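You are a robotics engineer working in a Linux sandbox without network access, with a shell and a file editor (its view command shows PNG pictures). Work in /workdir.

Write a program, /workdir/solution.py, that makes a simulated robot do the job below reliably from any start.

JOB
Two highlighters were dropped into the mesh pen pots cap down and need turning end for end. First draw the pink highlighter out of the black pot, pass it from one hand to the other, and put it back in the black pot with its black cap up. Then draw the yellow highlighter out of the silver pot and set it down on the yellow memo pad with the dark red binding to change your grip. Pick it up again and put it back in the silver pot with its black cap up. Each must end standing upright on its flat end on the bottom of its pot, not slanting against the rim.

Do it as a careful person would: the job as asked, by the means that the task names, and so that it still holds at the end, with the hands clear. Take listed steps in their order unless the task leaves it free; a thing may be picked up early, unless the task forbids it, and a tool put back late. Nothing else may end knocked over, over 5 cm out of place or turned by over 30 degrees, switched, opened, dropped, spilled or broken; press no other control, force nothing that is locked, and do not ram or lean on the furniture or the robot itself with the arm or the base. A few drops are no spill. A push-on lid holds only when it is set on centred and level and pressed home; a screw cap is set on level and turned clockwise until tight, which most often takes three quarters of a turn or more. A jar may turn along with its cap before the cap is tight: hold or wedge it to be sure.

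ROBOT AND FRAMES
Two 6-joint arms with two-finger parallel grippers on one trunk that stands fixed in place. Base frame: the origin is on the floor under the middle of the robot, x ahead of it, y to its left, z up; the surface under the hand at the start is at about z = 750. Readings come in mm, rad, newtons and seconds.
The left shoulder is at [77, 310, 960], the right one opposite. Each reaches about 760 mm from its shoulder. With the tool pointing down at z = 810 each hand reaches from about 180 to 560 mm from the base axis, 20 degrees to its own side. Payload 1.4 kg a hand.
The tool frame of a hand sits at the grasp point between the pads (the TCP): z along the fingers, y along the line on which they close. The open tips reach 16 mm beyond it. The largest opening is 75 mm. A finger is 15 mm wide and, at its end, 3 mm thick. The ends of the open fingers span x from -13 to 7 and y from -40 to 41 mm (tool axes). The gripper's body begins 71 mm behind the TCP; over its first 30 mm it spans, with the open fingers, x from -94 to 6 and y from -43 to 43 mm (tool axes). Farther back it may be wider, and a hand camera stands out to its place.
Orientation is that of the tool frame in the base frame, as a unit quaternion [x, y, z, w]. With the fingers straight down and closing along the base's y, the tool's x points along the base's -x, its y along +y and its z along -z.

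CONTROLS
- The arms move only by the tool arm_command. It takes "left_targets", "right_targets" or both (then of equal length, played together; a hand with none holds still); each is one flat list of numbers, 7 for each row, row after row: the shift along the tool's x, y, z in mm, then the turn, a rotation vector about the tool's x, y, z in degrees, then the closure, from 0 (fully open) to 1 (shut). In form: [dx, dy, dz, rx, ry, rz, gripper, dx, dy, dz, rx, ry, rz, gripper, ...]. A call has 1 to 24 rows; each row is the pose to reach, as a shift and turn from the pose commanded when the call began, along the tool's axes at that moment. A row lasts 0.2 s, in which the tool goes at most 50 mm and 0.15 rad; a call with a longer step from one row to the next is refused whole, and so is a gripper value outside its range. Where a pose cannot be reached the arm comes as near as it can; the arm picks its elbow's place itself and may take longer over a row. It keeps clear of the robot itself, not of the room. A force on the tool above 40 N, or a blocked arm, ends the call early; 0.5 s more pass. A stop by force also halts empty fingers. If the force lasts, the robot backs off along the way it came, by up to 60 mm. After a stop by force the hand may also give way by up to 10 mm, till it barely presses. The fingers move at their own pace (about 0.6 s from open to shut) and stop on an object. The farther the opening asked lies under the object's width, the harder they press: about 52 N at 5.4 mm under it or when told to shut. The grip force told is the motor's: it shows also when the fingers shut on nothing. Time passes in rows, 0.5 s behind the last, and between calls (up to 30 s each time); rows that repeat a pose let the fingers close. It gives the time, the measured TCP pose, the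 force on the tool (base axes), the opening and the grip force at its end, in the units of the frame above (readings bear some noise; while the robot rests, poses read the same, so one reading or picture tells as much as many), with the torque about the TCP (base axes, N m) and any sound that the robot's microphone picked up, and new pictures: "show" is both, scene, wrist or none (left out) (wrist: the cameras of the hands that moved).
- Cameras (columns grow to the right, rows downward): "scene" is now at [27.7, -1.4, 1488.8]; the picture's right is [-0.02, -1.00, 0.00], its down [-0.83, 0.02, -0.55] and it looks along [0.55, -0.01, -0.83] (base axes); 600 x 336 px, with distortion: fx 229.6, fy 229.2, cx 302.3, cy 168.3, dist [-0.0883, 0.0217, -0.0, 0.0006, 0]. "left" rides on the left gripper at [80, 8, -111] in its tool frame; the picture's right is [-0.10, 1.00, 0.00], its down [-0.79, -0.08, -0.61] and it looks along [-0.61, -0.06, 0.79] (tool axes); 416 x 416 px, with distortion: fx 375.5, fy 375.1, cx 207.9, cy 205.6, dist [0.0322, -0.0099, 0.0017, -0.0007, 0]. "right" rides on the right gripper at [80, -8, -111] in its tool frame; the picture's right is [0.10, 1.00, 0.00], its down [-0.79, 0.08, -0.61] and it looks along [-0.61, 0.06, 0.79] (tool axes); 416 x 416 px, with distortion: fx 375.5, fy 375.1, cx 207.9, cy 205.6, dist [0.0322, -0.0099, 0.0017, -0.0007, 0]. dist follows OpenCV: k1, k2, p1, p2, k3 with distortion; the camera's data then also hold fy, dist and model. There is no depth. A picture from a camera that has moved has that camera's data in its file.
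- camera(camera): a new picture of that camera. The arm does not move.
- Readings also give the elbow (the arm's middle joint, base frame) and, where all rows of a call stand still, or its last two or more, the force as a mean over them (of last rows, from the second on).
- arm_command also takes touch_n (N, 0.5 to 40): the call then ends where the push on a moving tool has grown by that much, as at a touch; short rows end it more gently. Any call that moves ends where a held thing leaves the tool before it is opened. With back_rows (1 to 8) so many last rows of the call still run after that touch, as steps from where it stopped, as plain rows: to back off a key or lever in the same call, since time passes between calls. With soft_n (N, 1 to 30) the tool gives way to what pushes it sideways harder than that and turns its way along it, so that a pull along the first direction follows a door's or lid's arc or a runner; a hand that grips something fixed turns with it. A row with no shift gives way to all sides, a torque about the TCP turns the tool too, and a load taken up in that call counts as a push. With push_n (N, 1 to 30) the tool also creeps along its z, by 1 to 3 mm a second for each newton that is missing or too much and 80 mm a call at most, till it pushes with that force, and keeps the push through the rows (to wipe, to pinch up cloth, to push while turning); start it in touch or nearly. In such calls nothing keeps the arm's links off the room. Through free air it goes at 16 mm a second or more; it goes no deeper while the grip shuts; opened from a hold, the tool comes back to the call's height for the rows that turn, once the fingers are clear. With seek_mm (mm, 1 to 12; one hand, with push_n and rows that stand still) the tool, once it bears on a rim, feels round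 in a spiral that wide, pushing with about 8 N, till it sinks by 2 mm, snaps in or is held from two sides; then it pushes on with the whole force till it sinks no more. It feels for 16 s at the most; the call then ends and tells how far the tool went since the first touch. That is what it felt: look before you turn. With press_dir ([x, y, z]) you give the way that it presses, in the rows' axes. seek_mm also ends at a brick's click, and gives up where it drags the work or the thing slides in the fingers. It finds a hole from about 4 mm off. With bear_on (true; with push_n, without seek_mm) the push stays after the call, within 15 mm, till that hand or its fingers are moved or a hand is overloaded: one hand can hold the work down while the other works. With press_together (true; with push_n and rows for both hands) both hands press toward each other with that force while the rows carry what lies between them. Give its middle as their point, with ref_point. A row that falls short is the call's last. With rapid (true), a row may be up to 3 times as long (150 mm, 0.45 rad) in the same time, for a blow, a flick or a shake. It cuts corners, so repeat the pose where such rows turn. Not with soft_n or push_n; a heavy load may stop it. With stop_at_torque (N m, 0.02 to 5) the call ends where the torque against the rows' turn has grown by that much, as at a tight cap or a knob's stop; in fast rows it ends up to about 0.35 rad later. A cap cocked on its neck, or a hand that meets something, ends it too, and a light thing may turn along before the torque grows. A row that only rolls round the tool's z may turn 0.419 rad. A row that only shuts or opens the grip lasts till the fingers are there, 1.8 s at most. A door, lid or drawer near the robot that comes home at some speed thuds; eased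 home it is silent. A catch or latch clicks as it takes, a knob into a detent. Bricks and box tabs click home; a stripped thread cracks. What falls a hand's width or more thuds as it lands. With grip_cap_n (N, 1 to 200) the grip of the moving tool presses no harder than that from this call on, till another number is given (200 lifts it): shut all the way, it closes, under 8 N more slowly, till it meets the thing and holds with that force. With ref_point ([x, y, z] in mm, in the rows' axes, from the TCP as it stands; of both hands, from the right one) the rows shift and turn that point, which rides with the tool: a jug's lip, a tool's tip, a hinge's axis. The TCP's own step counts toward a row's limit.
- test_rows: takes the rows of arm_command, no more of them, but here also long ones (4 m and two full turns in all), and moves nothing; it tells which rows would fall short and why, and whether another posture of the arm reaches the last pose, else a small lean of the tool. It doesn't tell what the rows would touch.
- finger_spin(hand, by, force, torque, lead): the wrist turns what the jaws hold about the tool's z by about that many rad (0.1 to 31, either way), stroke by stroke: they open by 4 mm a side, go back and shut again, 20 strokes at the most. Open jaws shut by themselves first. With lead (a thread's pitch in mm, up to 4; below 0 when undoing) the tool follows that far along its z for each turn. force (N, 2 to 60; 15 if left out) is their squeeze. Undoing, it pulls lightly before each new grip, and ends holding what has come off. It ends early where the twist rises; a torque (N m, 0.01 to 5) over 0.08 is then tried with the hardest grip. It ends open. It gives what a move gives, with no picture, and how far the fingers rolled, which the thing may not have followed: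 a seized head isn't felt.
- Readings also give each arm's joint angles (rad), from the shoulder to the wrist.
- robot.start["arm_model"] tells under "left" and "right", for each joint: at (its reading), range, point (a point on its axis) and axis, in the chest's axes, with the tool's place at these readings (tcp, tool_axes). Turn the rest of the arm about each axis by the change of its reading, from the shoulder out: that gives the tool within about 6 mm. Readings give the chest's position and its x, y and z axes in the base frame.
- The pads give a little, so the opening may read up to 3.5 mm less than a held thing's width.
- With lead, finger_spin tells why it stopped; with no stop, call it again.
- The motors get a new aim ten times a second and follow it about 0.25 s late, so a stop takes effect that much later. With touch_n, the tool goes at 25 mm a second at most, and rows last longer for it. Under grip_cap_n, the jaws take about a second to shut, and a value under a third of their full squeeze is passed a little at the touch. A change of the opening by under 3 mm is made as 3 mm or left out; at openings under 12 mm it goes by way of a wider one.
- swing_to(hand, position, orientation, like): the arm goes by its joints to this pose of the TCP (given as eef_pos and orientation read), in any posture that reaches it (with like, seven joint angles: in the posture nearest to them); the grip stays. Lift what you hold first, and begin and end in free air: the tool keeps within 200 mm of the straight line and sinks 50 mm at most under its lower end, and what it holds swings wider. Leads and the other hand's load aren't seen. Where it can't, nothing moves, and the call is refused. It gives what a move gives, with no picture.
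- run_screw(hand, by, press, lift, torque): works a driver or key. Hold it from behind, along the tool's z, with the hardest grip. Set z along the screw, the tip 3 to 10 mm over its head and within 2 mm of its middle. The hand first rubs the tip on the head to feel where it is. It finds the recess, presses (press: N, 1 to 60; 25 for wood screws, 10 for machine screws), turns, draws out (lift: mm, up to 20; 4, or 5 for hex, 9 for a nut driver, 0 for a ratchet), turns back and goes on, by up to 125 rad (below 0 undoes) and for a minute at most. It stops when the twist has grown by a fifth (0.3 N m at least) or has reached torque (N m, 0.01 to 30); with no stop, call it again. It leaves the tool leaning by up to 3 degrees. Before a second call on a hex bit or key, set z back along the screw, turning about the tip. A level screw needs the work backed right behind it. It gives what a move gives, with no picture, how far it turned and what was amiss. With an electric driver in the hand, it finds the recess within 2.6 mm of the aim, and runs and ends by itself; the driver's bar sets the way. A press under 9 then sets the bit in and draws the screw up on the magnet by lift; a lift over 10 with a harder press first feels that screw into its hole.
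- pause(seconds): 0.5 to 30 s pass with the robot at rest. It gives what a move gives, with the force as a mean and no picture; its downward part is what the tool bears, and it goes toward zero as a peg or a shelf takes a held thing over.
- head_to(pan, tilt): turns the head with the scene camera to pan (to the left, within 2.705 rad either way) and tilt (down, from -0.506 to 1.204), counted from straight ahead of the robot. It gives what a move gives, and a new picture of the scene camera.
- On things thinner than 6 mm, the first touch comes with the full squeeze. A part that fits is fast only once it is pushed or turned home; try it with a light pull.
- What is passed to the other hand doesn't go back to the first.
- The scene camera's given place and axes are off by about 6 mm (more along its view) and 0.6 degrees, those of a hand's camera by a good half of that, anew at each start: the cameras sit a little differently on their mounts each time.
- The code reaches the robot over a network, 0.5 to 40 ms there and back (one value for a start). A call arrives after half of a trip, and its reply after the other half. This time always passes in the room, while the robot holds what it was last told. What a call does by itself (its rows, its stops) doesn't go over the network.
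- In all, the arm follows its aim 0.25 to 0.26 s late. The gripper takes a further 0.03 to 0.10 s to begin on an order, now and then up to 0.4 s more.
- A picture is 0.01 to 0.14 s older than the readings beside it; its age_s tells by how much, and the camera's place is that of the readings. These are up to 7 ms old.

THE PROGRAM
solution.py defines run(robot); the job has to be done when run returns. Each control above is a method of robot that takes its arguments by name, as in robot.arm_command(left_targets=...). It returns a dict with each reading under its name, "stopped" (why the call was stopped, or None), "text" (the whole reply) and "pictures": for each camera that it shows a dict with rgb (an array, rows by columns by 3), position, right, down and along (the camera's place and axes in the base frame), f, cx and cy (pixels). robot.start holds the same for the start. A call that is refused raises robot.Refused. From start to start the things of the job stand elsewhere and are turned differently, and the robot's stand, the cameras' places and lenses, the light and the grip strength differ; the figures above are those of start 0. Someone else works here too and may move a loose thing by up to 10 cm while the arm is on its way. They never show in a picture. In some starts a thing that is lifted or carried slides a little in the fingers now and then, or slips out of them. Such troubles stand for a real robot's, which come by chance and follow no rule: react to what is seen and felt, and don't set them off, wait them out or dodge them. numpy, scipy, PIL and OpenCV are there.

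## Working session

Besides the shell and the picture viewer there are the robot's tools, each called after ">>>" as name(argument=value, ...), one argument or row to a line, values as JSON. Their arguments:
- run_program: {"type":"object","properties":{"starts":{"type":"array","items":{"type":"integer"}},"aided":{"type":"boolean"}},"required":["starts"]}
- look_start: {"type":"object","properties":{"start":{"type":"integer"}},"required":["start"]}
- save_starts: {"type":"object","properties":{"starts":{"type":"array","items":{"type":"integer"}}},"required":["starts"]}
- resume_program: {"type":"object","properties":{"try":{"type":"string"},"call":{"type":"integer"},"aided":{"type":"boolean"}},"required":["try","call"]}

Start 0 reads:
t: 0.0
left_eef_pos: [273.2, 447.1, 1002.2]
left_orientation: [-0.001, 1.0, 0.006, 0.0]
left_force: [0.0, 0.2, 0.3]
left_moment: [0.01, -0.02, 0.01]
left_finger_gap: 74.9
left_grasp_force: 0.0
left_joint angles: [-0.513, 0.089, 0.0, 1.644, 1.403, 1.581, -0.511]
left_elbow: [98.0, 320.9, 1223.0]
right_eef_pos: [297.0, -149.2, 1004.0]
right_orientation: [-0.001, 1.0, 0.003, -0.003]
right_force: [0.0, 0.5, -0.7]
right_moment: [0.0, 0.0, 0.04]
right_finger_gap: 74.9
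right_grasp_force: 0.1
right_joint angles: [0.49, 0.185, 0.0, 1.529, 1.431, 1.564, 0.487]
right_elbow: [120.8, -268.2, 1219.0]
chest position: [0.1, -0.0, 960.3]
chest axes: [[1.0, 0.0, 0.0], [0.0, 1.0, 0.0], [0.0, 0.0, 1.0]]
head pan, tilt: [-0.019, 0.988]
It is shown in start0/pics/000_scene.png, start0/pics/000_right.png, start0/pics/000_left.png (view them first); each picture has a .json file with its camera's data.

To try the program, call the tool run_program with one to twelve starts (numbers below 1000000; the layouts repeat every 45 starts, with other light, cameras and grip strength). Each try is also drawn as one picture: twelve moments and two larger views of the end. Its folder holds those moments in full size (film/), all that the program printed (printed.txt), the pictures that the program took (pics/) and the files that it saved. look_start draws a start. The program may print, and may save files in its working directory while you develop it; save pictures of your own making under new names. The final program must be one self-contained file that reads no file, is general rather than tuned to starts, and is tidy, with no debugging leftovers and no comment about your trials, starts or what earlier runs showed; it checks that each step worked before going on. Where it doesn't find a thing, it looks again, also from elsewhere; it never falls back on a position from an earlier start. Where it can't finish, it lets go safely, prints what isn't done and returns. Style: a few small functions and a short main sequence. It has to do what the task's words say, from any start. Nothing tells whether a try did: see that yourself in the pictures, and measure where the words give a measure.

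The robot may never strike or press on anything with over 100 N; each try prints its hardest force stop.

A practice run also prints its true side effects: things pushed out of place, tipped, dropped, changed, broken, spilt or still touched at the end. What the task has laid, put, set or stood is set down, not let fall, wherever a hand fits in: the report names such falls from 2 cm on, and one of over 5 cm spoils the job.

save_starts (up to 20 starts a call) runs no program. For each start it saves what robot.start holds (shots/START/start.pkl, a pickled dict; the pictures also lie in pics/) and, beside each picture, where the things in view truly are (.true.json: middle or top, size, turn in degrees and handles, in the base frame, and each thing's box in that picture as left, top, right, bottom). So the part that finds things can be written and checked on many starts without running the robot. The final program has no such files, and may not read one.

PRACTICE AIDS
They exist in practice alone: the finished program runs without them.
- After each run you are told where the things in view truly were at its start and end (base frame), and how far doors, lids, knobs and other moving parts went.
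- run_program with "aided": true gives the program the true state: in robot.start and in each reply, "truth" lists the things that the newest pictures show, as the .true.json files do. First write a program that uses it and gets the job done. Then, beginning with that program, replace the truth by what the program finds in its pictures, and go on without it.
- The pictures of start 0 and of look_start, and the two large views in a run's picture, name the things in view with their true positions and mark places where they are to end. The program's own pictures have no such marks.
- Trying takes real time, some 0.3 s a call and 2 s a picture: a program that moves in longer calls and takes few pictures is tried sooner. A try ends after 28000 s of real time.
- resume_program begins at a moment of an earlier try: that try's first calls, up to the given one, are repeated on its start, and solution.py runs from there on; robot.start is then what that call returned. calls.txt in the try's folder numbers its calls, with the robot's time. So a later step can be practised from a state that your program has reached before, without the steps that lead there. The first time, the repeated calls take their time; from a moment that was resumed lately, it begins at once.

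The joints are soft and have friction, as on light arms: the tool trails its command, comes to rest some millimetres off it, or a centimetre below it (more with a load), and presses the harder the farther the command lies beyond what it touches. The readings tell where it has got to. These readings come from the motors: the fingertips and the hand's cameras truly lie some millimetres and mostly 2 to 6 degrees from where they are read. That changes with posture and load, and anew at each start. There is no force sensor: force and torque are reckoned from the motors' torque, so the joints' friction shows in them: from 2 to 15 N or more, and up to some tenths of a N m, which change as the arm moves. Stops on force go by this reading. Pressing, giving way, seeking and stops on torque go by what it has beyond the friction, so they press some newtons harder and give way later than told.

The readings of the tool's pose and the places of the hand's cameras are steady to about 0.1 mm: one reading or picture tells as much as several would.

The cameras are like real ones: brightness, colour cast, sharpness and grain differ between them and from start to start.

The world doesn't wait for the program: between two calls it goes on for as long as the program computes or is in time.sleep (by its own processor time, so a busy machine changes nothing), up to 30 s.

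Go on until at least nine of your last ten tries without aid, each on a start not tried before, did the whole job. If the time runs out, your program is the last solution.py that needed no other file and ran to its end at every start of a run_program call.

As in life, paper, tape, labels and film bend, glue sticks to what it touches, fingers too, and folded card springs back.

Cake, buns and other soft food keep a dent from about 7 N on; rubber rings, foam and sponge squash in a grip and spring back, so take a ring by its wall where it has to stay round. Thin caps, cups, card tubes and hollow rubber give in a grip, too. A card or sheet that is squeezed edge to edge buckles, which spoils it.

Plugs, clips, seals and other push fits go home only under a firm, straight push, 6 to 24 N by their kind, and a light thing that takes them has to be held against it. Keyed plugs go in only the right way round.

```bash
cd /workdir; ls -laR . | head -50; cat start0/pics/*.json; nproc; free -g; python3 -c "import numpy, scipy, cv2; print(numpy.__version__, scipy.__version__, cv2.__version__)"; python3 --version
```

```text
.:
total 16
drwxr-xr-x  4 agent agent 4096 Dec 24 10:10 .
drwxr-xr-x 22 root  root  4096 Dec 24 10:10 ..
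drwxr-xr-x  2 agent agent 4096 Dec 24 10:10 pics
drwxr-xr-x  3 agent agent 4096 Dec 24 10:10 start0

./pics:
total 8
drwxr-xr-x 2 agent agent 4096 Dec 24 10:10 .
drwxr-xr-x 4 agent agent 4096 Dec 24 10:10 ..

./start0:
total 12
drwxr-xr-x 3 agent agent 4096 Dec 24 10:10 .
drwxr-xr-x 4 agent agent 4096 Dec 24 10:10 ..
drwxr-xr-x 2 agent agent 4096 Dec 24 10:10 pics

./start0/pics:
total 808
drwxr-xr-x 2 agent agent   4096 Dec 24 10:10 .
drwxr-xr-x 3 agent agent   4096 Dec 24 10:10 ..
-rw-r--r-- 1 agent agent    275 Jan  1  1970 000_left.json
-rw-r--r-- 1 agent agent 290074 Jan  1  1970 000_left.png
-rw-r--r-- 1 agent agent    275 Jan  1  1970 000_right.json
-rw-r--r-- 1 agent agent 248708 Jan  1  1970 000_right.png
-rw-r--r-- 1 agent agent    270 Jan  1  1970 000_scene.json
-rw-r--r-- 1 agent agent 264249 Jan  1  1970 000_scene.png
{"position": [193.4, 452.7, 1113.6], "right": [0.0941, 0.9955, 0.0118], "down": [0.7879, -0.0817, 0.6103], "along": [0.6086, -0.0481, -0.792], "f": 375.5, "cx": 207.9, "cy": 205.6, "fy": 375.1, "dist": [0.0322, -0.0099, 0.0017, -0.0007, 0], "model": "radial", "age_s": 0.033}{"position": [217.6, -156.8, 1115.3], "right": [-0.1003, 0.9949, 0.0044], "down": [0.7903, 0.077, 0.6078], "along": [0.6044, 0.0644, -0.7941], "f": 375.5, "cx": 207.9, "cy": 205.6, "fy": 375.1, "dist": [0.0322, -0.0099, 0.0017, -0.0007, 0], "model": "radial", "age_s": 0.023}{"position": [27.7, -1.4, 1488.8], "right": [-0.0196, -0.9998, 0.0], "down": [-0.8345, 0.0163, -0.5507], "along": [0.5506, -0.0108, -0.8347], "f": 229.6, "cx": 302.3, "cy": 168.3, "fy": 229.2, "dist": [-0.0883, 0.0217, -0.0, 0.0006, 0], "model": "radial", "age_s": 0.04}2
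               total        used        free      shared  buff/cache   available
Mem:               3           0           3           0           0           3
Swap:              0           0           0
2.3.5 1.16.1 4.12.0
Python 3.13.15
```

View /workdir/start0/pics/000_scene.png

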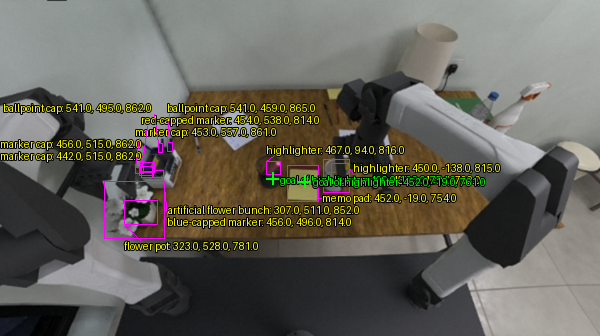

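View /workdir/start0/pics/000_right.png

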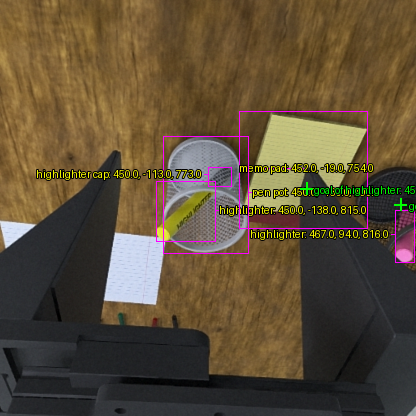

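View /workdir/start0/pics/000_left.png

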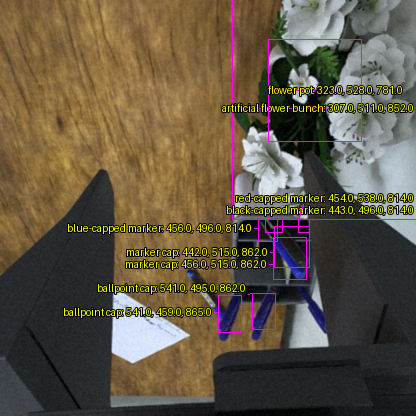

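>>> save_starts(
  starts=[0,1,2,3,4,5,6,7,8,9,10,11,12,13,14,15,16,17,18,19],
)

```text
shots/0: start.pkl, pics/000_scene.true.json, pics/000_right.true.json, pics/000_left.true.json
shots/1: start.pkl, pics/000_scene.true.json, pics/000_right.true.json, pics/000_left.true.json
shots/2: start.pkl, pics/000_scene.true.json, pics/000_right.true.json, pics/000_left.true.json
shots/3: start.pkl, pics/000_scene.true.json, pics/000_right.true.json, pics/000_left.true.json
shots/4: start.pkl, pics/000_scene.true.json, pics/000_right.true.json, pics/000_left.true.json
shots/5: start.pkl, pics/000_scene.true.json, pics/000_right.true.json, pics/000_left.true.json
shots/6: start.pkl, pics/000_scene.true.json, pics/000_right.true.json, pics/000_left.true.json
shots/7: start.pkl, pics/000_scene.true.json, pics/000_right.true.json, pics/000_left.true.json
shots/8: start.pkl, pics/000_scene.true.json, pics/000_right.true.json, pics/000_left.true.json
shots/9: start.pkl, pics/000_scene.true.json, pics/000_right.true.json, pics/000_left.true.json
shots/10: start.pkl, pics/000_scene.true.json, pics/000_right.true.json, pics/000_left.true.json
shots/11: start.pkl, pics/000_scene.true.json, pics/000_right.true.json, pics/000_left.true.json
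shots/12: start.pkl, pics/000_scene.true.json, pics/000_right.true.json, pics/000_left.true.json
shots/13: start.pkl, pics/000_scene.true.json, pics/000_right.true.json, pics/000_left.true.json
shots/14: start.pkl, pics/000_scene.true.json, pics/000_right.true.json, pics/000_left.true.json
shots/15: start.pkl, pics/000_scene.true.json, pics/000_right.true.json, pics/000_left.true.json
shots/16: start.pkl, pics/000_scene.true.json, pics/000_right.true.json, pics/000_left.true.json
shots/17: start.pkl, pics/000_scene.true.json, pics/000_right.true.json, pics/000_left.true.json
shots/18: start.pkl, pics/000_scene.true.json, pics/000_right.true.json, pics/000_left.true.json
shots/19: start.pkl, pics/000_scene.true.json, pics/000_right.true.json, pics/000_left.true.json
```

>>> look_start(
  start=1,
)

```text
t: 0.0
left_eef_pos: [277.4, 440.6, 1003.2]
left_orientation: [-0.001, 1.0, 0.007, -0.001]
left_force: [0.6, 0.1, -0.3]
left_moment: [0.01, -0.01, 0.01]
left_finger_gap: 75.0
left_grasp_force: 0.0
left_joint angles: [-0.485, 0.093, 0.0, 1.637, 1.407, 1.585, -0.483]
left_elbow: [98.9, 321.0, 1223.2]
right_eef_pos: [326.4, -221.0, 1004.2]
right_orientation: [0.0, 1.0, 0.003, 0.0]
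right_force: [-0.3, -1.0, 0.0]
right_moment: [0.03, 0.01, -0.02]
right_finger_gap: 75.0
right_grasp_force: 0.0
right_joint angles: [0.246, 0.187, 0.0, 1.524, 1.429, 1.564, 0.246]
right_elbow: [127.0, -282.9, 1219.0]
chest position: [-0.0, -0.1, 960.1]
chest axes: [[1.0, 0.0, 0.0], [0.0, 1.0, 0.0], [0.0, 0.0, 1.0]]
head pan, tilt: [-0.087, 1.058]
pictures: runs/002_start1/pics/000_scene.png, runs/002_start1/pics/000_right.png, runs/002_start1/pics/000_left.png
```

```bash
cd /workdir; ls -R shots/0; cat shots/0/pics/*scene.true.json; echo; cat shots/0/pics/*right.true.json; python3 -c "
import pickle
d=pickle.load(open('shots/0/start.pkl','rb'))
for k,v in d.items():
    if k=='pictures':
        for c,p in v.items():
            print(c,{a:(b if a!='rgb' else b.shape) for a,b in p.items()})
    else: print(k,repr(v))
"
```

```text
shots/0:
pics
start.pkl

shots/0/pics:
000_left.json
000_left.png
000_left.true.json
000_right.json
000_right.png
000_right.true.json
000_scene.json
000_scene.png
000_scene.true.json
{"time_s": 0.0, "things": [{"name": "highlighter", "centre": [467.0, 94.0, 816.0], "size": [15.0, 15.0, 122.0], "yaw": 163.0, "tilt": 150, "foot_top_z": [759.0, 872.0], "box": [266, 161, 280, 174]}, {"name": "pen pot", "top": [469.0, 103.0, 754.0], "size": [55.0, 55.0], "yaw": 163.0}, {"name": "highlighter", "centre": [450.0, -138.0, 815.0], "size": [15.0, 15.0, 122.0], "yaw": -169.0, "tilt": 149, "foot_top_z": [758.0, 872.0], "box": [331, 163, 349, 179]}, {"name": "memo pad", "centre": [452.0, -19.0, 754.0], "size": [105.0, 148.0, 8.0], "yaw": -94.0, "tilt": 0, "foot_top_z": [750.0, 758.0], "box": [287, 165, 318, 201]}, {"name": "artificial flower bunch", "centre": [307.0, 511.0, 852.0], "size": [175.0, 106.0, 143.0], "yaw": 4.0, "tilt": 0, "foot_top_z": [780.0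, 923.0], "box": [104, 181, 164, 238]}, {"name": "marker cap", "centre": [442.0, 515.0, 862.0], "size": [13.0, 11.0, 47.0], "yaw": 83.0, "tilt": 20, "foot_top_z": [837.0, 887.0], "box": [139, 166, 152, 175]}, {"name": "marker cap", "centre": [456.0, 515.0, 862.0], "size": [13.0, 11.0, 47.0], "yaw": 90.0, "tilt": 20, "foot_top_z": [838.0, 886.0], "box": [140, 162, 154, 172]}, {"name": "flower pot", "centre": [323.0, 528.0, 781.0], "size": [76.0, 76.0, 63.0], "yaw": 4.0, "tilt": 0, "foot_top_z": [750.0, 813.0], "box": [124, 200, 157, 224]}, {"name": "marker cap", "centre": [453.0, 557.0, 861.0], "size": [13.0, 11.0, 47.0], "yaw": 180.0, "tilt": 22, "foot_top_z": [837.0, 885.0], "box": [135, 167, 143, 173]}, {"name": "black-capped marker", "centre": [443.0, 496.0, 814.0], "size": [10.0, 10.0, 127.0], "yaw": 83.0, "tilt": 20, "foot_top_z": [753.0, 876.0]}, {"name": "pen pot", "centre": [450.0, -130.0, 799.0], "size": [80.0, 80.0, 98.0], "yaw": 0.0, "tilt": 0, "foot_top_z": [750.0, 848.0], "box": [323, 159, 349, 192]}, {"name": "blue-capped marker", "centre": [456.0, 496.0, 814.0], "size": [10.0, 10.0, 127.0], "yaw": 90.0, "tilt": 20, "foot_top_z": [753.0, 876.0], "box": [152, 170, 163, 177]}, {"name": "red-capped marker", "centre": [454.0, 538.0, 814.0], "size": [10.0, 10.0, 127.0], "yaw": 180.0, "tilt": 22, "foot_top_z": [753.0, 875.0], "box": [141, 171, 153, 177]}, {"name": "highlighter cap", "centre": [450.0, -113.0, 773.0], "size": [15.0, 15.0, 36.0], "yaw": -169.0, "tilt": 149, "foot_top_z": [753.0, 793.0]}, {"name": "ballpoint cap", "centre": [541.0, 459.0, 865.0], "size": [12.0, 9.0, 43.0], "yaw": 90.0, "tilt": 21, "foot_top_z": [843.0, 888.0], "box": [167, 142, 172, 151]}, {"name": "ballpoint cap", "centre": [541.0, 495.0, 862.0], "size": [12.0, 9.0, 43.0], "yaw": 89.0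, "tilt": 26, "foot_top_z": [840.0, 884.0], "box": [158, 143, 162, 152]}]}
{"time_s": 0.0, "things": [{"name": "highlighter", "centre": [467.0, 94.0, 816.0], "size": [15.0, 15.0, 122.0], "yaw": 163.0, "tilt": 150, "foot_top_z": [759.0, 872.0], "box": [395, 210, 414, 262]}, {"name": "pen pot", "top": [469.0, 103.0, 754.0], "size": [55.0, 55.0], "yaw": 163.0}, {"name": "highlighter", "centre": [450.0, -138.0, 815.0], "size": [15.0, 15.0, 122.0], "yaw": -169.0, "tilt": 149, "foot_top_z": [758.0, 872.0], "box": [156, 181, 215, 241]}, {"name": "memo pad", "centre": [452.0, -19.0, 754.0], "size": [105.0, 148.0, 8.0], "yaw": -94.0, "tilt": 0, "foot_top_z": [750.0, 758.0], "box": [239, 111, 367, 228]}, {"name": "artificial flower bunch", "centre": [307.0, 511.0, 852.0], "size": [175.0, 106.0, 143.0], "yaw": 4.0, "tilt": 0, "foot_top_z": [780.0, 923.0]}, {"name": "marker cap", "centre": [442.0, 515.0, 862.0], "size": [13.0, 11.0, 47.0], "yaw": 83.0, "tilt": 20, "foot_top_z": [837.0, 887.0]}, {"name": "marker cap", "centre": [456.0, 515.0, 862.0], "size": [13.0, 11.0, 47.0], "yaw": 90.0, "tilt": 20, "foot_top_z": [838.0, 886.0]}, {"name": "flower pot", "centre": [323.0, 528.0, 781.0], "size": [76.0, 76.0, 63.0], "yaw": 4.0, "tilt": 0, "foot_top_z": [750.0, 813.0]}, {"name": "marker cap", "centre": [453.0, 557.0, 861.0], "size": [13.0, 11.0, 47.0], "yaw": 180.0, "tilt": 22, "foot_top_z": [837.0, 885.0]}, {"name": "black-capped marker", "centre": [443.0, 496.0, 814.0], "size": [10.0, 10.0, 127.0], "yaw": 83.0, "tilt": 20, "foot_top_z": [753.0, 876.0]}, {"name": "pen pot", "centre": [450.0, -130.0, 799.0], "size": [80.0, 80.0, 98.0], "yaw": 0.0, "tilt": 0, "foot_top_z": [750.0, 848.0], "box": [163, 136, 248, 253]}, {"name": "blue-capped marker", "centre": [456.0, 496.0, 814.0], "size":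 [10.0, 10.0, 127.0], "yaw": 90.0, "tilt": 20, "foot_top_z": [753.0, 876.0]}, {"name": "red-capped marker", "centre": [454.0, 538.0, 814.0], "size": [10.0, 10.0, 127.0], "yaw": 180.0, "tilt": 22, "foot_top_z": [753.0, 875.0]}, {"name": "highlighter cap", "centre": [450.0, -113.0, 773.0], "size": [15.0, 15.0, 36.0], "yaw": -169.0, "tilt": 149, "foot_top_z": [753.0, 793.0], "box": [208, 167, 231, 186]}, {"name": "ballpoint cap", "centre": [541.0, 459.0, 865.0], "size": [12.0, 9.0, 43.0], "yaw": 90.0, "tilt": 21, "foot_top_z": [843.0, 888.0]}, {"name": "ballpoint cap", "centre": [541.0, 495.0, 862.0], "size": [12.0, 9.0, 43.0], "yaw": 89.0, "tilt": 26, "foot_top_z": [840.0, 884.0]}]}stopped None
text 't: 0.0\nleft_eef_pos: [273.2, 447.1, 1002.2]\nleft_orientation: [-0.001, 1.0, 0.006, 0.0]\nleft_force: [0.0, 0.2, 0.3]\nleft_moment: [0.01, -0.02, 0.01]\nleft_finger_gap: 74.9\nleft_grasp_force: 0.0\nleft_joint angles: [-0.513, 0.089, 0.0, 1.644, 1.403, 1.581, -0.511]\nleft_elbow: [98.0, 320.9, 1223.0]\nright_eef_pos: [297.0, -149.2, 1004.0]\nright_orientation: [-0.001, 1.0, 0.003, -0.003]\nright_force: [0.0, 0.5, -0.7]\nright_moment: [0.0, 0.0, 0.04]\nright_finger_gap: 74.9\nright_grasp_force: 0.1\nright_joint angles: [0.49, 0.185, 0.0, 1.529, 1.431, 1.564, 0.487]\nright_elbow: [120.8, -268.2, 1219.0]\nchest position: [0.1, -0.0, 960.3]\nchest axes: [[1.0, 0.0, 0.0], [0.0, 1.0, 0.0], [0.0, 0.0, 1.0]]\nhead pan, tilt: [-0.019, 0.988]'
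t 0.0
left_eef_pos [273.2, 447.1, 1002.2]
left_orientation [-0.001, 1.0, 0.006, 0.0]
left_force [0.0, 0.2, 0.3]
left_moment [0.01, -0.02, 0.01]
left_finger_gap 74.9
left_grasp_force 0.0
left_joint angles [-0.513, 0.089, 0.0, 1.644, 1.403, 1.581, -0.511]
left_elbow [98.0, 320.9, 1223.0]
right_eef_pos [297.0, -149.2, 1004.0]
right_orientation [-0.001, 1.0, 0.003, -0.003]
right_force [0.0, 0.5, -0.7]
right_moment [0.0, 0.0, 0.04]
right_finger_gap 74.9
right_grasp_force 0.1
right_joint angles [0.49, 0.185, 0.0, 1.529, 1.431, 1.564, 0.487]
right_elbow [120.8, -268.2, 1219.0]
chest position [0.1, -0.0, 960.3]
chest axes [[1.0, 0.0, 0.0], [0.0, 1.0, 0.0], [0.0, 0.0, 1.0]]
head pan, tilt [-0.019, 0.988]
scene {'position': array([ 2.7700e+01, -1.4000e+00,  1.4888e+03]), 'right': array([-0.0196, -0.9998,  0.    ]), 'down': array([-0.8345,  0.0163, -0.5507]), 'along': array([ 0.5506, -0.0108, -0.8347]), 'f': 229.6, 'cx': 302.3, 'cy': 168.3, 'fy': 229.2, 'dist': array([-0.0883,  0.0217, -0.    ,  0.0006,  0.    ]), 'model': 'radial', 'age_s': 0.04, 'rgb': (336, 600, 3)}
right {'position': array([ 217.6, -156.8, 1115.3]), 'right': array([-0.1003,  0.9949,  0.0044]), 'down': array([0.7903, 0.077 , 0.6078]), 'along': array([ 0.6044,  0.0644, -0.7941]), 'f': 375.5, 'cx': 207.9, 'cy': 205.6, 'fy': 375.1, 'dist': array([ 0.0322, -0.0099,  0.0017, -0.0007,  0.    ]), 'model': 'radial', 'age_s': 0.023, 'rgb': (416, 416, 3)}
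left {'position': array([ 193.4,  452.7, 1113.6]), 'right': array([0.0941, 0.9955, 0.0118]), 'down': array([ 0.7879, -0.0817,  0.6103]), 'along': array([ 0.6086, -0.0481, -0.792 ]), 'f': 375.5, 'cx': 207.9, 'cy': 205.6, 'fy': 375.1, 'dist': array([ 0.0322, -0.0099,  0.0017, -0.0007,  0.    ]), 'model': 'radial', 'age_s': 0.033, 'rgb': (416, 416, 3)}
arm_model {'left': {'at': [-0.51365, 0.08988, 0.0, 1.64358, 1.40255, 1.58197, -0.51121], 'range': [[-2.58309, 3.01942], [-1.53589, 2.05949], [0.0, 0.0], [0.03491, 3.05433], [-1.53589, 1.53589], [0.03491, 3.10669], [-2.05949, 2.05949]], 'point': [[60.0, 300.0, -40.9], [77.4, 309.8, 0.0], [77.4, 309.8, 0.0], [98.1, 321.4, 262.9], [317.1, 445.0, 282.5], [351.8, 464.7, 208.7], [317.4, 445.7, 173.2]], 'axis': [[0.0, 0.0, -1.0], [-0.4914, 0.8709, 0.0], [0.0, 0.0, 0.0], [-0.4914, 0.8709, 0.0], [-0.4914, 0.8709, 0.0], [0.8709, 0.4914, 0.0056], [0.0006, -0.0125, 0.9999]], 'slides': [False, False, False, False, False, False, False], 'tcp': [273.3, 447.2, 42.2], 'tool_axes': [[-1.0, -0.0025, 0.0006], [-0.0025, 0.9999, 0.0125], [-0.0006, 0.0125, -0.9999]]}, 'right': {'at': [0.48974, 0.18518, 0.0, 1.52821, 1.43065, 1.56451, 0.48764], 'range': [[-2.58309, 3.01942], [-1.53589, 2.05949], [0.0, 0.0], [0.03491, 3.05433], [-1.53589, 1.53589], [0.03491, 3.10669], [-2.05949, 2.05949]], 'point': [[60.0, -300.0, -40.9], [77.6, -290.6, 0.0], [77.6, -290.6, 0.0], [120.5, -267.7, 259.5], [342.1, -149.6, 284.0], [376.8, -131.1, 209.9], [341.7, -149.5, 174.7]], 'axis': [[0.0, 0.0, 1.0], [-0.4704, 0.8824, 0.0], [0.0, 0.0, 0.0], [-0.4704, 0.8824, 0.0], [-0.4704, 0.8824, 0.0], [-0.8824, -0.4704, 0.0025], [-0.0052, 0.0044, -1.0]], 'slides': [False, False, False, False, False, False, False], 'tcp': [297.1, -149.1, 44.0], 'tool_axes': [[-1.0, -0.0021, 0.0052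], [-0.0021, 1.0, 0.0044], [-0.0052, 0.0044, -1.0]]}}
```

>>> save_starts(
  starts=[20,21,22,23,24,25,26,27,28,29,30,31,32,33,34,35,36,37,38,39],
)

```text
shots/20: start.pkl, pics/000_scene.true.json, pics/000_right.true.json, pics/000_left.true.json
shots/21: start.pkl, pics/000_scene.true.json, pics/000_right.true.json, pics/000_left.true.json
shots/22: start.pkl, pics/000_scene.true.json, pics/000_right.true.json, pics/000_left.true.json
shots/23: start.pkl, pics/000_scene.true.json, pics/000_right.true.json, pics/000_left.true.json
shots/24: start.pkl, pics/000_scene.true.json, pics/000_right.true.json, pics/000_left.true.json
shots/25: start.pkl, pics/000_scene.true.json, pics/000_right.true.json, pics/000_left.true.json
shots/26: start.pkl, pics/000_scene.true.json, pics/000_right.true.json, pics/000_left.true.json
shots/27: start.pkl, pics/000_scene.true.json, pics/000_right.true.json, pics/000_left.true.json
shots/28: start.pkl, pics/000_scene.true.json, pics/000_right.true.json, pics/000_left.true.json
shots/29: start.pkl, pics/000_scene.true.json, pics/000_right.true.json, pics/000_left.true.json
shots/30: start.pkl, pics/000_scene.true.json, pics/000_right.true.json, pics/000_left.true.json
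shots/31: start.pkl, pics/000_scene.true.json, pics/000_right.true.json, pics/000_left.true.json
shots/32: start.pkl, pics/000_scene.true.json, pics/000_right.true.json, pics/000_left.true.json
shots/33: start.pkl, pics/000_scene.true.json, pics/000_right.true.json, pics/000_left.true.json
shots/34: start.pkl, pics/000_scene.true.json, pics/000_right.true.json, pics/000_left.true.json
shots/35: start.pkl, pics/000_scene.true.json, pics/000_right.true.json, pics/000_left.true.json
shots/36: start.pkl, pics/000_scene.true.json, pics/000_right.true.json, pics/000_left.true.json
shots/37: start.pkl, pics/000_scene.true.json, pics/000_right.true.json, pics/000_left.true.json
shots/38: start.pkl, pics/000_scene.true.json, pics/000_right.true.json, pics/000_left.true.json
shots/39: start.pkl, pics/000_scene.true.json, pics/000_right.true.json, pics/000_left.true.json
```

>>> save_starts(
  starts=[40,41,42,43,44],
)

```text
shots/40: start.pkl, pics/000_scene.true.json, pics/000_right.true.json, pics/000_left.true.json
shots/41: start.pkl, pics/000_scene.true.json, pics/000_right.true.json, pics/000_left.true.json
shots/42: start.pkl, pics/000_scene.true.json, pics/000_right.true.json, pics/000_left.true.json
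shots/43: start.pkl, pics/000_scene.true.json, pics/000_right.true.json, pics/000_left.true.json
shots/44: start.pkl, pics/000_scene.true.json, pics/000_right.true.json, pics/000_left.true.json
```

```bash
cd /workdir; mkdir -p dev; cat > dev/summ.py <<'E'
import json,pickle,numpy as np
for s in range(45):
    d=pickle.load(open(f'shots/{s}/start.pkl','rb'))
    T=json.load(open(f'shots/{s}/pics/000_scene.true.json'))['things']
    print('---',s,'L',d['left_eef_pos'],'R',d['right_eef_pos'],d['head pan, tilt'],d['chest position'])
    oth=[]
    for t in T:
        if t['name'] in('highlighter','pen pot','memo pad','highlighter cap'):
            print('   ',t['name'],t.get('centre',t.get('top')),t['size'],t['yaw'],t.get('tilt'),t.get('foot_top_z'))
        else: oth.append((t['name'],[int(v) for v in t.get('centre',t.get('top'))]))
    print('     ',oth)
E
python3 dev/summ.py > dev/summ.txt; head -c 14000 dev/summ.txt
cat > dev/mont.py <<'E'
import cv2,numpy as np,sys
def mont(ims,cols):
    h=max(i.shape[0] for i in ims);w=max(i.shape[1] for i in ims)
    rows=(len(ims)+cols-1)//cols
    o=np.zeros((rows*h,cols*w,3),np.uint8)
    for k,i in enumerate(ims):
        o[k//cols*h:k//cols*h+i.shape[0],k%cols*w:k%cols*w+i.shape[1]]=i
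    return o
if __name__=='__main__':
  for b in range(0,45,12):
    ims=[]
    for s in range(b,min(45,b+12)):
        i=cv2.imread(f'shots/{s}/pics/000_scene.png');cv2.putText(i,str(s),(5,20),0,0.7,(0,255,255),2);ims.append(i)
    cv2.imwrite(f'dev/scenes{b}.png',mont(ims,3))
E
python3 dev/mont.py
```

```text
--- 0 L [273.2, 447.1, 1002.2] R [297.0, -149.2, 1004.0] [-0.019, 0.988] [0.1, -0.0, 960.3]
    highlighter [467.0, 94.0, 816.0] [15.0, 15.0, 122.0] 163.0 150 [759.0, 872.0]
    pen pot [469.0, 103.0, 754.0] [55.0, 55.0] 163.0 None None
    highlighter [450.0, -138.0, 815.0] [15.0, 15.0, 122.0] -169.0 149 [758.0, 872.0]
    memo pad [452.0, -19.0, 754.0] [105.0, 148.0, 8.0] -94.0 0 [750.0, 758.0]
    pen pot [450.0, -130.0, 799.0] [80.0, 80.0, 98.0] 0.0 0 [750.0, 848.0]
    highlighter cap [450.0, -113.0, 773.0] [15.0, 15.0, 36.0] -169.0 149 [753.0, 793.0]
      [('artificial flower bunch', [307, 511, 852]), ('marker cap', [442, 515, 862]), ('marker cap', [456, 515, 862]), ('flower pot', [323, 528, 781]), ('marker cap', [453, 557, 861]), ('black-capped marker', [443, 496, 814]), ('blue-capped marker', [456, 496, 814]), ('red-capped marker', [454, 538, 814]), ('ballpoint cap', [541, 459, 865]), ('ballpoint cap', [541, 495, 862])]
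--- 1 L [277.4, 440.6, 1003.2] R [326.4, -221.0, 1004.2] [-0.087, 1.058] [-0.0, -0.1, 960.1]
    highlighter [462.0, 130.0, 816.0] [15.0, 15.0, 122.0] -132.0 150 [759.0, 872.0]
    pen pot [455.0, 136.0, 754.0] [55.0, 55.0] -131.0 None None
    highlighter [400.0, -188.0, 815.0] [15.0, 15.0, 122.0] -169.0 149 [758.0, 872.0]
    memo pad [300.0, -48.0, 754.0] [105.0, 148.0, 8.0] -112.0 0 [750.0, 758.0]
    pen pot [400.0, -180.0, 799.0] [80.0, 80.0, 98.0] 0.0 0 [750.0, 848.0]
    highlighter cap [400.0, -163.0, 773.0] [15.0, 15.0, 36.0] -169.0 149 [753.0, 793.0]
      [('pen pot spare', [400, -180, 754]), ('artificial flower bunch', [257, 461, 852]), ('marker cap', [392, 465, 862]), ('marker cap', [406, 465, 862]), ('marker cap', [403, 507, 861]), ('flower pot', [273, 478, 781]), ('black-capped marker', [393, 446, 814]), ('blue-capped marker', [406, 446, 814]), ('red-capped marker', [404, 488, 814]), ('ballpoint cap', [491, 409, 865])]
--- 2 L [317.0, 232.9, 1004.0] R [264.7, -57.1, 1004.2] [0.278, 1.068] [0.1, 0.0, 960.0]
    highlighter [530.0, 238.0, 816.0] [15.0, 15.0, 122.0] -49.0 150 [759.0, 872.0]
    pen pot [523.0, 232.0, 754.0] [55.0, 55.0] -49.0 None None
    highlighter [498.0, -18.0, 815.0] [15.0, 15.0, 122.0] 58.0 149 [758.0, 872.0]
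    memo pad [356.0, 133.0, 754.0] [105.0, 148.0, 8.0] 157.0 0 [750.0, 758.0]
    pen pot [523.0, 232.0, 799.0] [80.0, 80.0, 98.0] -49.0 0 [750.0, 848.0]
    highlighter cap [512.0, 221.0, 773.0] [15.0, 15.0, 36.0] -49.0 150 [754.0, 793.0]
    pen pot [504.0, -24.0, 799.0] [80.0, 80.0, 98.0] -133.0 0 [750.0, 848.0]
    highlighter cap [517.0, -35.0, 773.0] [15.0, 15.0, 36.0] 58.0 149 [753.0, 793.0]
      [('pen pot spare', [504, -24, 754]), ('artificial flower bunch', [307, 561, 852]), ('ballpoint cap', [541, 509, 865]), ('marker cap', [442, 565, 862]), ('marker cap', [456, 565, 862]), ('blue-capped marker', [456, 546, 814]), ('ballpoint cap', [541, 545, 862]), ('flower pot', [323, 578, 781])]
--- 3 L [278.7, 184.5, 1003.2] R [268.8, -52.5, 1003.8] [0.283, 0.972] [0.2, -0.0, 960.2]
    highlighter [611.0, 228.0, 816.0] [15.0, 15.0, 122.0] -12.0 150 [759.0, 872.0]
    highlighter [552.0, -6.0, 815.0] [15.0, 15.0, 122.0] -74.0 149 [758.0, 872.0]
    memo pad [397.0, 25.0, 754.0] [105.0, 148.0, 8.0] 139.0 0 [750.0, 758.0]
    highlighter cap [527.0, -9.0, 773.0] [15.0, 15.0, 36.0] -74.0 149 [753.0, 793.0]
    pen pot [544.0, -7.0, 799.0] [80.0, 80.0, 98.0] 95.0 0 [750.0, 848.0]
    pen pot [609.0, 219.0, 799.0] [80.0, 80.0, 98.0] -12.0 0 [750.0, 848.0]
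    highlighter cap [606.0, 204.0, 773.0] [15.0, 15.0, 36.0] -12.0 150 [754.0, 793.0]
      [('pen pot spare', [544, -7, 754]), ('artificial flower bunch', [357, 561, 852])]
--- 4 L [328.2, 217.8, 1004.2] R [268.1, -45.8, 1005.1] [0.075, 1.014] [-0.0, -0.0, 959.9]
    highlighter [417.0, 222.0, 816.0] [15.0, 15.0, 122.0] 67.0 150 [759.0, 872.0]
    pen pot [425.0, 219.0, 754.0] [55.0, 55.0] 67.0 None None
    highlighter [378.0, -75.0, 815.0] [15.0, 15.0, 122.0] 18.0 149 [758.0, 872.0]
    memo pad [280.0, 152.0, 754.0] [105.0, 148.0, 8.0] -86.0 0 [750.0, 758.0]
    pen pot [425.0, 219.0, 799.0] [80.0, 80.0, 98.0] 67.0 0 [750.0, 848.0]
    pen pot [379.0, -83.0, 799.0] [80.0, 80.0, 98.0] -173.0 0 [750.0, 848.0]
    highlighter cap [440.0, 213.0, 773.0] [15.0, 15.0, 36.0] 67.0 150 [754.0, 793.0]
    highlighter cap [381.0, -100.0, 773.0] [15.0, 15.0, 36.0] 18.0 149 [753.0, 793.0]
      [('pen pot spare', [379, -83, 754]), ('ballpoint cap', [491, 509, 865]), ('ballpoint cap', [511, 509, 865]), ('marker cap', [392, 565, 862]), ('marker cap', [406, 565, 862]), ('artificial flower bunch', [257, 561, 852]), ('blue-capped marker', [406, 546, 814]), ('ballpoint cap', [491, 545, 862])]
--- 5 L [276.3, 443.7, 1000.4] R [287.3, -164.6, 1026.7] [0.11, 0.972] [0.0, 0.0, 960.0]
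    highlighter [451.0, 138.0, 816.0] [15.0, 15.0, 122.0] -11.0 150 [759.0, 872.0]
    pen pot [449.0, 129.0, 754.0] [55.0, 55.0] -11.0 None None
    highlighter [422.0, -156.0, 815.0] [15.0, 15.0, 122.0] -94.0 149 [758.0, 872.0]
    memo pad [276.0, -169.0, 754.0] [105.0, 148.0, 8.0] -163.0 0 [750.0, 758.0]
      [('pen pot spare', [414, -154, 754]), ('artificial flower bunch', [257, 461, 852]), ('marker cap', [392, 465, 862]), ('marker cap', [406, 465, 862]), ('marker cap', [403, 507, 861]), ('flower pot', [273, 478, 781]), ('black-capped marker', [393, 446, 814]), ('blue-capped marker', [406, 446, 814]), ('red-capped marker', [404, 488, 814]), ('ballpoint cap', [491, 409, 865]), ('ballpoint cap', [491, 445, 862]), ('ballpoint cap', [511, 409, 865])]
--- 6 L [319.5, 230.5, 1004.3] R [257.1, -89.5, 1004.8] [0.141, 1.134] [-0.0, 0.0, 959.9]
    highlighter [476.0, 209.0, 816.0] [15.0, 15.0, 122.0] -83.0 150 [759.0, 872.0]
    pen pot [467.0, 208.0, 754.0] [55.0, 55.0] -83.0 None None
    highlighter [399.0, -107.0, 815.0] [15.0, 15.0, 122.0] 45.0 149 [758.0, 872.0]
    memo pad [289.0, 110.0, 754.0] [105.0, 148.0, 8.0] 99.0 0 [750.0, 758.0]
    pen pot [404.0, -114.0, 799.0] [80.0, 80.0, 98.0] -146.0 0 [750.0, 848.0]
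    pen pot [467.0, 208.0, 799.0] [80.0, 80.0, 98.0] -83.0 0 [750.0, 848.0]
    highlighter cap [452.0, 205.0, 773.0] [15.0, 15.0, 36.0] -83.0 150 [754.0, 793.0]
    highlighter cap [414.0, -128.0, 773.0] [15.0, 15.0, 36.0] 45.0 149 [753.0, 793.0]
      [('ballpoint cap', [491, 459, 865]), ('artificial flower bunch', [257, 511, 852]), ('marker cap', [392, 515, 862]), ('ballpoint cap', [511, 459, 865]), ('marker cap', [406, 515, 862]), ('black-capped marker', [393, 496, 814]), ('blue-capped marker', [406, 496, 814]), ('ballpoint cap', [491, 495, 862])]
--- 7 L [262.0, 460.0, 1001.7] R [298.1, -146.7, 1004.4] [-0.044, 1.131] [-0.2, -0.0, 960.0]
    highlighter [482.0, 161.0, 816.0] [15.0, 15.0, 122.0] 167.0 150 [759.0, 872.0]
    pen pot [484.0, 170.0, 754.0] [55.0, 55.0] 167.0 None None
    highlighter [400.0, -138.0, 815.0] [15.0, 15.0, 122.0] -169.0 149 [758.0, 872.0]
    memo pad [338.0, 1.0, 754.0] [105.0, 148.0, 8.0] 75.0 0 [750.0, 758.0]
    pen pot [400.0, -130.0, 799.0] [80.0, 80.0, 98.0] 0.0 0 [750.0, 848.0]
    highlighter cap [400.0, -113.0, 773.0] [15.0, 15.0, 36.0] -169.0 149 [753.0, 793.0]
      [('pen pot spare', [400, -130, 754]), ('artificial flower bunch', [257, 511, 852]), ('marker cap', [392, 515, 862]), ('marker cap', [406, 515, 862]), ('marker cap', [403, 557, 861]), ('flower pot', [273, 528, 781]), ('black-capped marker', [393, 496, 814]), ('blue-capped marker', [406, 496, 814]), ('red-capped marker', [404, 538, 814]), ('ballpoint cap', [491, 459, 865])]
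--- 8 L [289.9, 266.1, 1030.7] R [266.5, -55.5, 1005.0] [0.201, 0.819] [0.0, 0.0, 960.0]
    highlighter [610.0, 258.0, 816.0] [15.0, 15.0, 122.0] -163.0 150 [759.0, 872.0]
    pen pot [607.0, 267.0, 754.0] [55.0, 55.0] -162.0 None None
    highlighter [554.0, 3.0, 815.0] [15.0, 15.0, 122.0] -19.0 149 [758.0, 872.0]
    memo pad [457.0, 166.0, 754.0] [105.0, 148.0, 8.0] -89.0 0 [750.0, 758.0]
    pen pot [550.0, -4.0, 799.0] [80.0, 80.0, 98.0] 151.0 0 [750.0, 848.0]
    highlighter cap [542.0, -19.0, 773.0] [15.0, 15.0, 36.0] -19.0 149 [753.0, 793.0]
    pen pot [607.0, 267.0, 799.0] [80.0, 80.0, 98.0] -162.0 0 [750.0, 848.0]
    highlighter cap [602.0, 282.0, 773.0] [15.0, 15.0, 36.0] -163.0 150 [754.0, 793.0]
      [('pen pot spare', [550, -4, 754]), ('artificial flower bunch', [357, 561, 852]), ('marker cap', [492, 565, 862]), ('marker cap', [506, 565, 862]), ('flower pot', [373, 578, 781]), ('marker cap', [503, 607, 861]), ('red-capped marker', [504, 588, 814])]
--- 9 L [237.0, 490.2, 1003.3] R [260.6, -83.4, 1004.6] [0.384, 0.901] [-0.1, 0.0, 959.9]
    highlighter [607.0, 242.0, 816.0] [15.0, 15.0, 122.0] -152.0 150 [759.0, 872.0]
    highlighter [570.0, -61.0, 815.0] [15.0, 15.0, 122.0] -66.0 149 [758.0, 872.0]
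    memo pad [471.0, 83.0, 754.0] [105.0, 148.0, 8.0] -66.0 0 [750.0, 758.0]
    highlighter cap [546.0, -67.0, 773.0] [15.0, 15.0, 36.0] -66.0 149 [753.0, 793.0]
    pen pot [562.0, -63.0, 799.0] [80.0, 80.0, 98.0] 103.0 0 [750.0, 848.0]
      [('pen pot spare', [562, -63, 754]), ('artificial flower bunch', [357, 561, 852]), ('flower pot', [373, 578, 781]), ('marker cap', [492, 565, 862]), ('marker cap', [506, 565, 862]), ('marker cap', [503, 607, 861]), ('black-capped marker', [493, 546, 814]), ('blue-capped marker', [506, 546, 814]), ('red-capped marker', [504, 588, 814]), ('ballpoint cap', [591, 509, 865]), ('pen stand', [550, 559, 791])]
--- 10 L [255.4, 468.0, 1003.0] R [309.8, -122.7, 1004.6] [0.262, 0.84] [-0.0, -0.0, 960.0]
    highlighter [482.0, 191.0, 816.0] [15.0, 15.0, 122.0] -111.0 150 [759.0, 872.0]
    pen pot [473.0, 194.0, 754.0] [55.0, 55.0] -110.0 None None
    highlighter [450.0, -138.0, 815.0] [15.0, 15.0, 122.0] -169.0 149 [758.0, 872.0]
    memo pad [508.0, 18.0, 754.0] [105.0, 148.0, 8.0] -4.0 0 [750.0, 758.0]
    pen pot [450.0, -130.0, 799.0] [80.0, 80.0, 98.0] 0.0 0 [750.0, 848.0]
    highlighter cap [450.0, -113.0, 773.0] [15.0, 15.0, 36.0] -169.0 149 [753.0, 793.0]
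      [('artificial flower bunch', [307, 511, 852]), ('marker cap', [442, 515, 862]), ('flower pot', [323, 528, 781]), ('marker cap', [456, 515, 862]), ('marker cap', [453, 557, 861]), ('black-capped marker', [443, 496, 814]), ('blue-capped marker', [456, 496, 814]), ('red-capped marker', [454, 538, 814]), ('ballpoint cap', [541, 459, 865]), ('ballpoint cap', [541, 495, 862])]
--- 11 L [245.1, 484.4, 1031.1] R [264.0, -71.5, 1004.3] [-0.297, 1.044] [0.0, 0.1, 960.2]
    highlighter [510.0, 238.0, 816.0] [15.0, 15.0, 122.0] 171.0 150 [759.0, 872.0]
    pen pot [511.0, 247.0, 754.0] [55.0, 55.0] 171.0 None None
    highlighter [450.0, -138.0, 815.0] [15.0, 15.0, 122.0] -169.0 149 [758.0, 872.0]
    memo pad [322.0, 98.0, 754.0] [105.0, 148.0, 8.0] -120.0 0 [750.0, 758.0]
    pen pot [450.0, -130.0, 799.0] [80.0, 80.0, 98.0] 0.0 0 [750.0, 848.0]
    highlighter cap [450.0, -113.0, 773.0] [15.0, 15.0, 36.0] -169.0 149 [753.0, 793.0]
      [('artificial flower bunch', [307, 511, 852]), ('marker cap', [442, 515, 862]), ('flower pot', [323, 528, 781]), ('marker cap', [456, 515, 862]), ('marker cap', [453, 557, 861]), ('black-capped marker', [443, 496, 814]), ('blue-capped marker', [456, 496, 814]), ('red-capped marker', [454, 538, 814]), ('ballpoint cap', [541, 459, 865]), ('ballpoint cap', [541, 495, 862])]
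--- 12 L [307.6, 249.7, 1003.9] R [269.6, -35.2, 1004.5] [0.14, 1.082] [-0.0, 0.0, 960.0]
    highlighter [550.0, 257.0, 816.0] [15.0, 15.0, 122.0] -56.0 150 [759.0, 872.0]
    pen pot [543.0, 252.0, 754.0] [55.0, 55.0] -56.0 None None
    highlighter [500.0, -88.0, 815.0] [15.0, 15.0, 122.0] -169.0 149 [758.0, 872.0]
    memo pad [382.0, 143.0, 754.0] [105.0, 148.0, 8.0] -177.0 0 [750.0, 758.0]
    pen pot [500.0, -80.0, 799.0] [80.0, 80.0, 98.0] 0.0 0 [750.0, 848.0]
    pen pot [543.0, 252.0, 799.0] [80.0, 80.0, 98.0] -56.0 0 [750.0, 848.0]
    highlighter cap [530.0, 243.0, 773.0] [15.0, 15.0, 36.0] -56.0 150 [754.0, 793.0]
    highlighter cap [500.0, -63.0, 773.0] [15.0, 15.0, 36.0] -169.0 149 [753.0, 793.0]
      [('pen pot spare', [500, -80, 754]), ('artificial flower bunch', [357, 561, 852]), ('marker cap', [492, 565, 862]), ('marker cap', [506, 565, 862]), ('flower pot', [373, 578, 781]), ('blue-capped marker', [506, 546, 814]), ('ballpoint cap', [591, 509, 865]), ('ballpoint cap', [611, 509, 865])]
--- 13 L [297.9, 152.3, 1006.0] R [308.2, -122.9, 1004.7] [-0.129, 1.201] [0.1, -0.2, 960.0]
    highlighter [502.0, 81.0, 816.0] [15.0, 15.0, 122.0] -92.0 150 [759.0, 872.0]
    pen pot [493.0, 81.0, 754.0] [55.0, 55.0] -92.0 None None
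    highlighter [461.0, -142.0, 815.0] [15.0, 15.0, 122.0] -164.0 149 [758.0, 872.0]
    memo pad [332.0, 132.0, 754.0] [105.0, 148.0, 8.0] 51.0 0 [750.0, 758.0]
    pen pot [460.0, -134.0, 799.0] [80.0, 80.0, 98.0] 5.0 0 [750.0, 848.0]
    highlighter cap [458.0, -117.0, 773.0] [15.0, 15.0, 36.0] -164.0 149 [753.0, 793.0]
    pen pot [493.0, 81.0, 799.0] [80.0, 80.0, 98.0] -92.0 0 [750.0, 848.0]
    highlighter cap [477.0, 81.0, 773.0] [15.0, 15.0, 36.0] -92.0 150 [754.0, 793.0]
      [('pen pot spare', [460, -134, 754]), ('artificial flower bunch', [307, 511, 852]), ('ballpoint cap', [541, 459, 865]), ('marker cap', [442, 515, 862]), ('marker cap', [456, 515, 862]), ('black-capped marker', [443, 496, 814]), ('blue-capped marker', [456, 496, 814]), ('ballpoint cap', [561, 459, 865])]
--- 14 L [273.1, 445.9, 1001.2] R [279.9, -181.1, 1004.2] [-0.335, 1.176] [-0.1, -0.1, 959.8]
    highlighter [447.0, 46.0, 816.0] [15.0, 15.0, 122.0] 60.0 150 [759.0, 872.0]
    pen pot [455.0, 42.0, 754.0] [55.0, 55.0] 61.0 None None
    highlighter [405.0, -137.0, 815.0] [15.0, 15.0, 122.0] 138.0 149 [758.0, 872.0]
    memo pad [263.0, 41.0, 754.0] [105.0, 148.0, 8.0] 83.0 0 [750.0, 758.0]
    pen pot [412.0, -132.0, 799.0] [80.0, 80.0, 98.0] -53.0 0 [750.0, 848.0]
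      [('pen pot spare', [412, -132, 754]), ('artificial flower bunch', [257, 461, 852]), ('marker cap', [392, 465, 862]), ('marker cap', [406, 465, 862]), ('marker cap', [403, 507, 861]), ('fl
```

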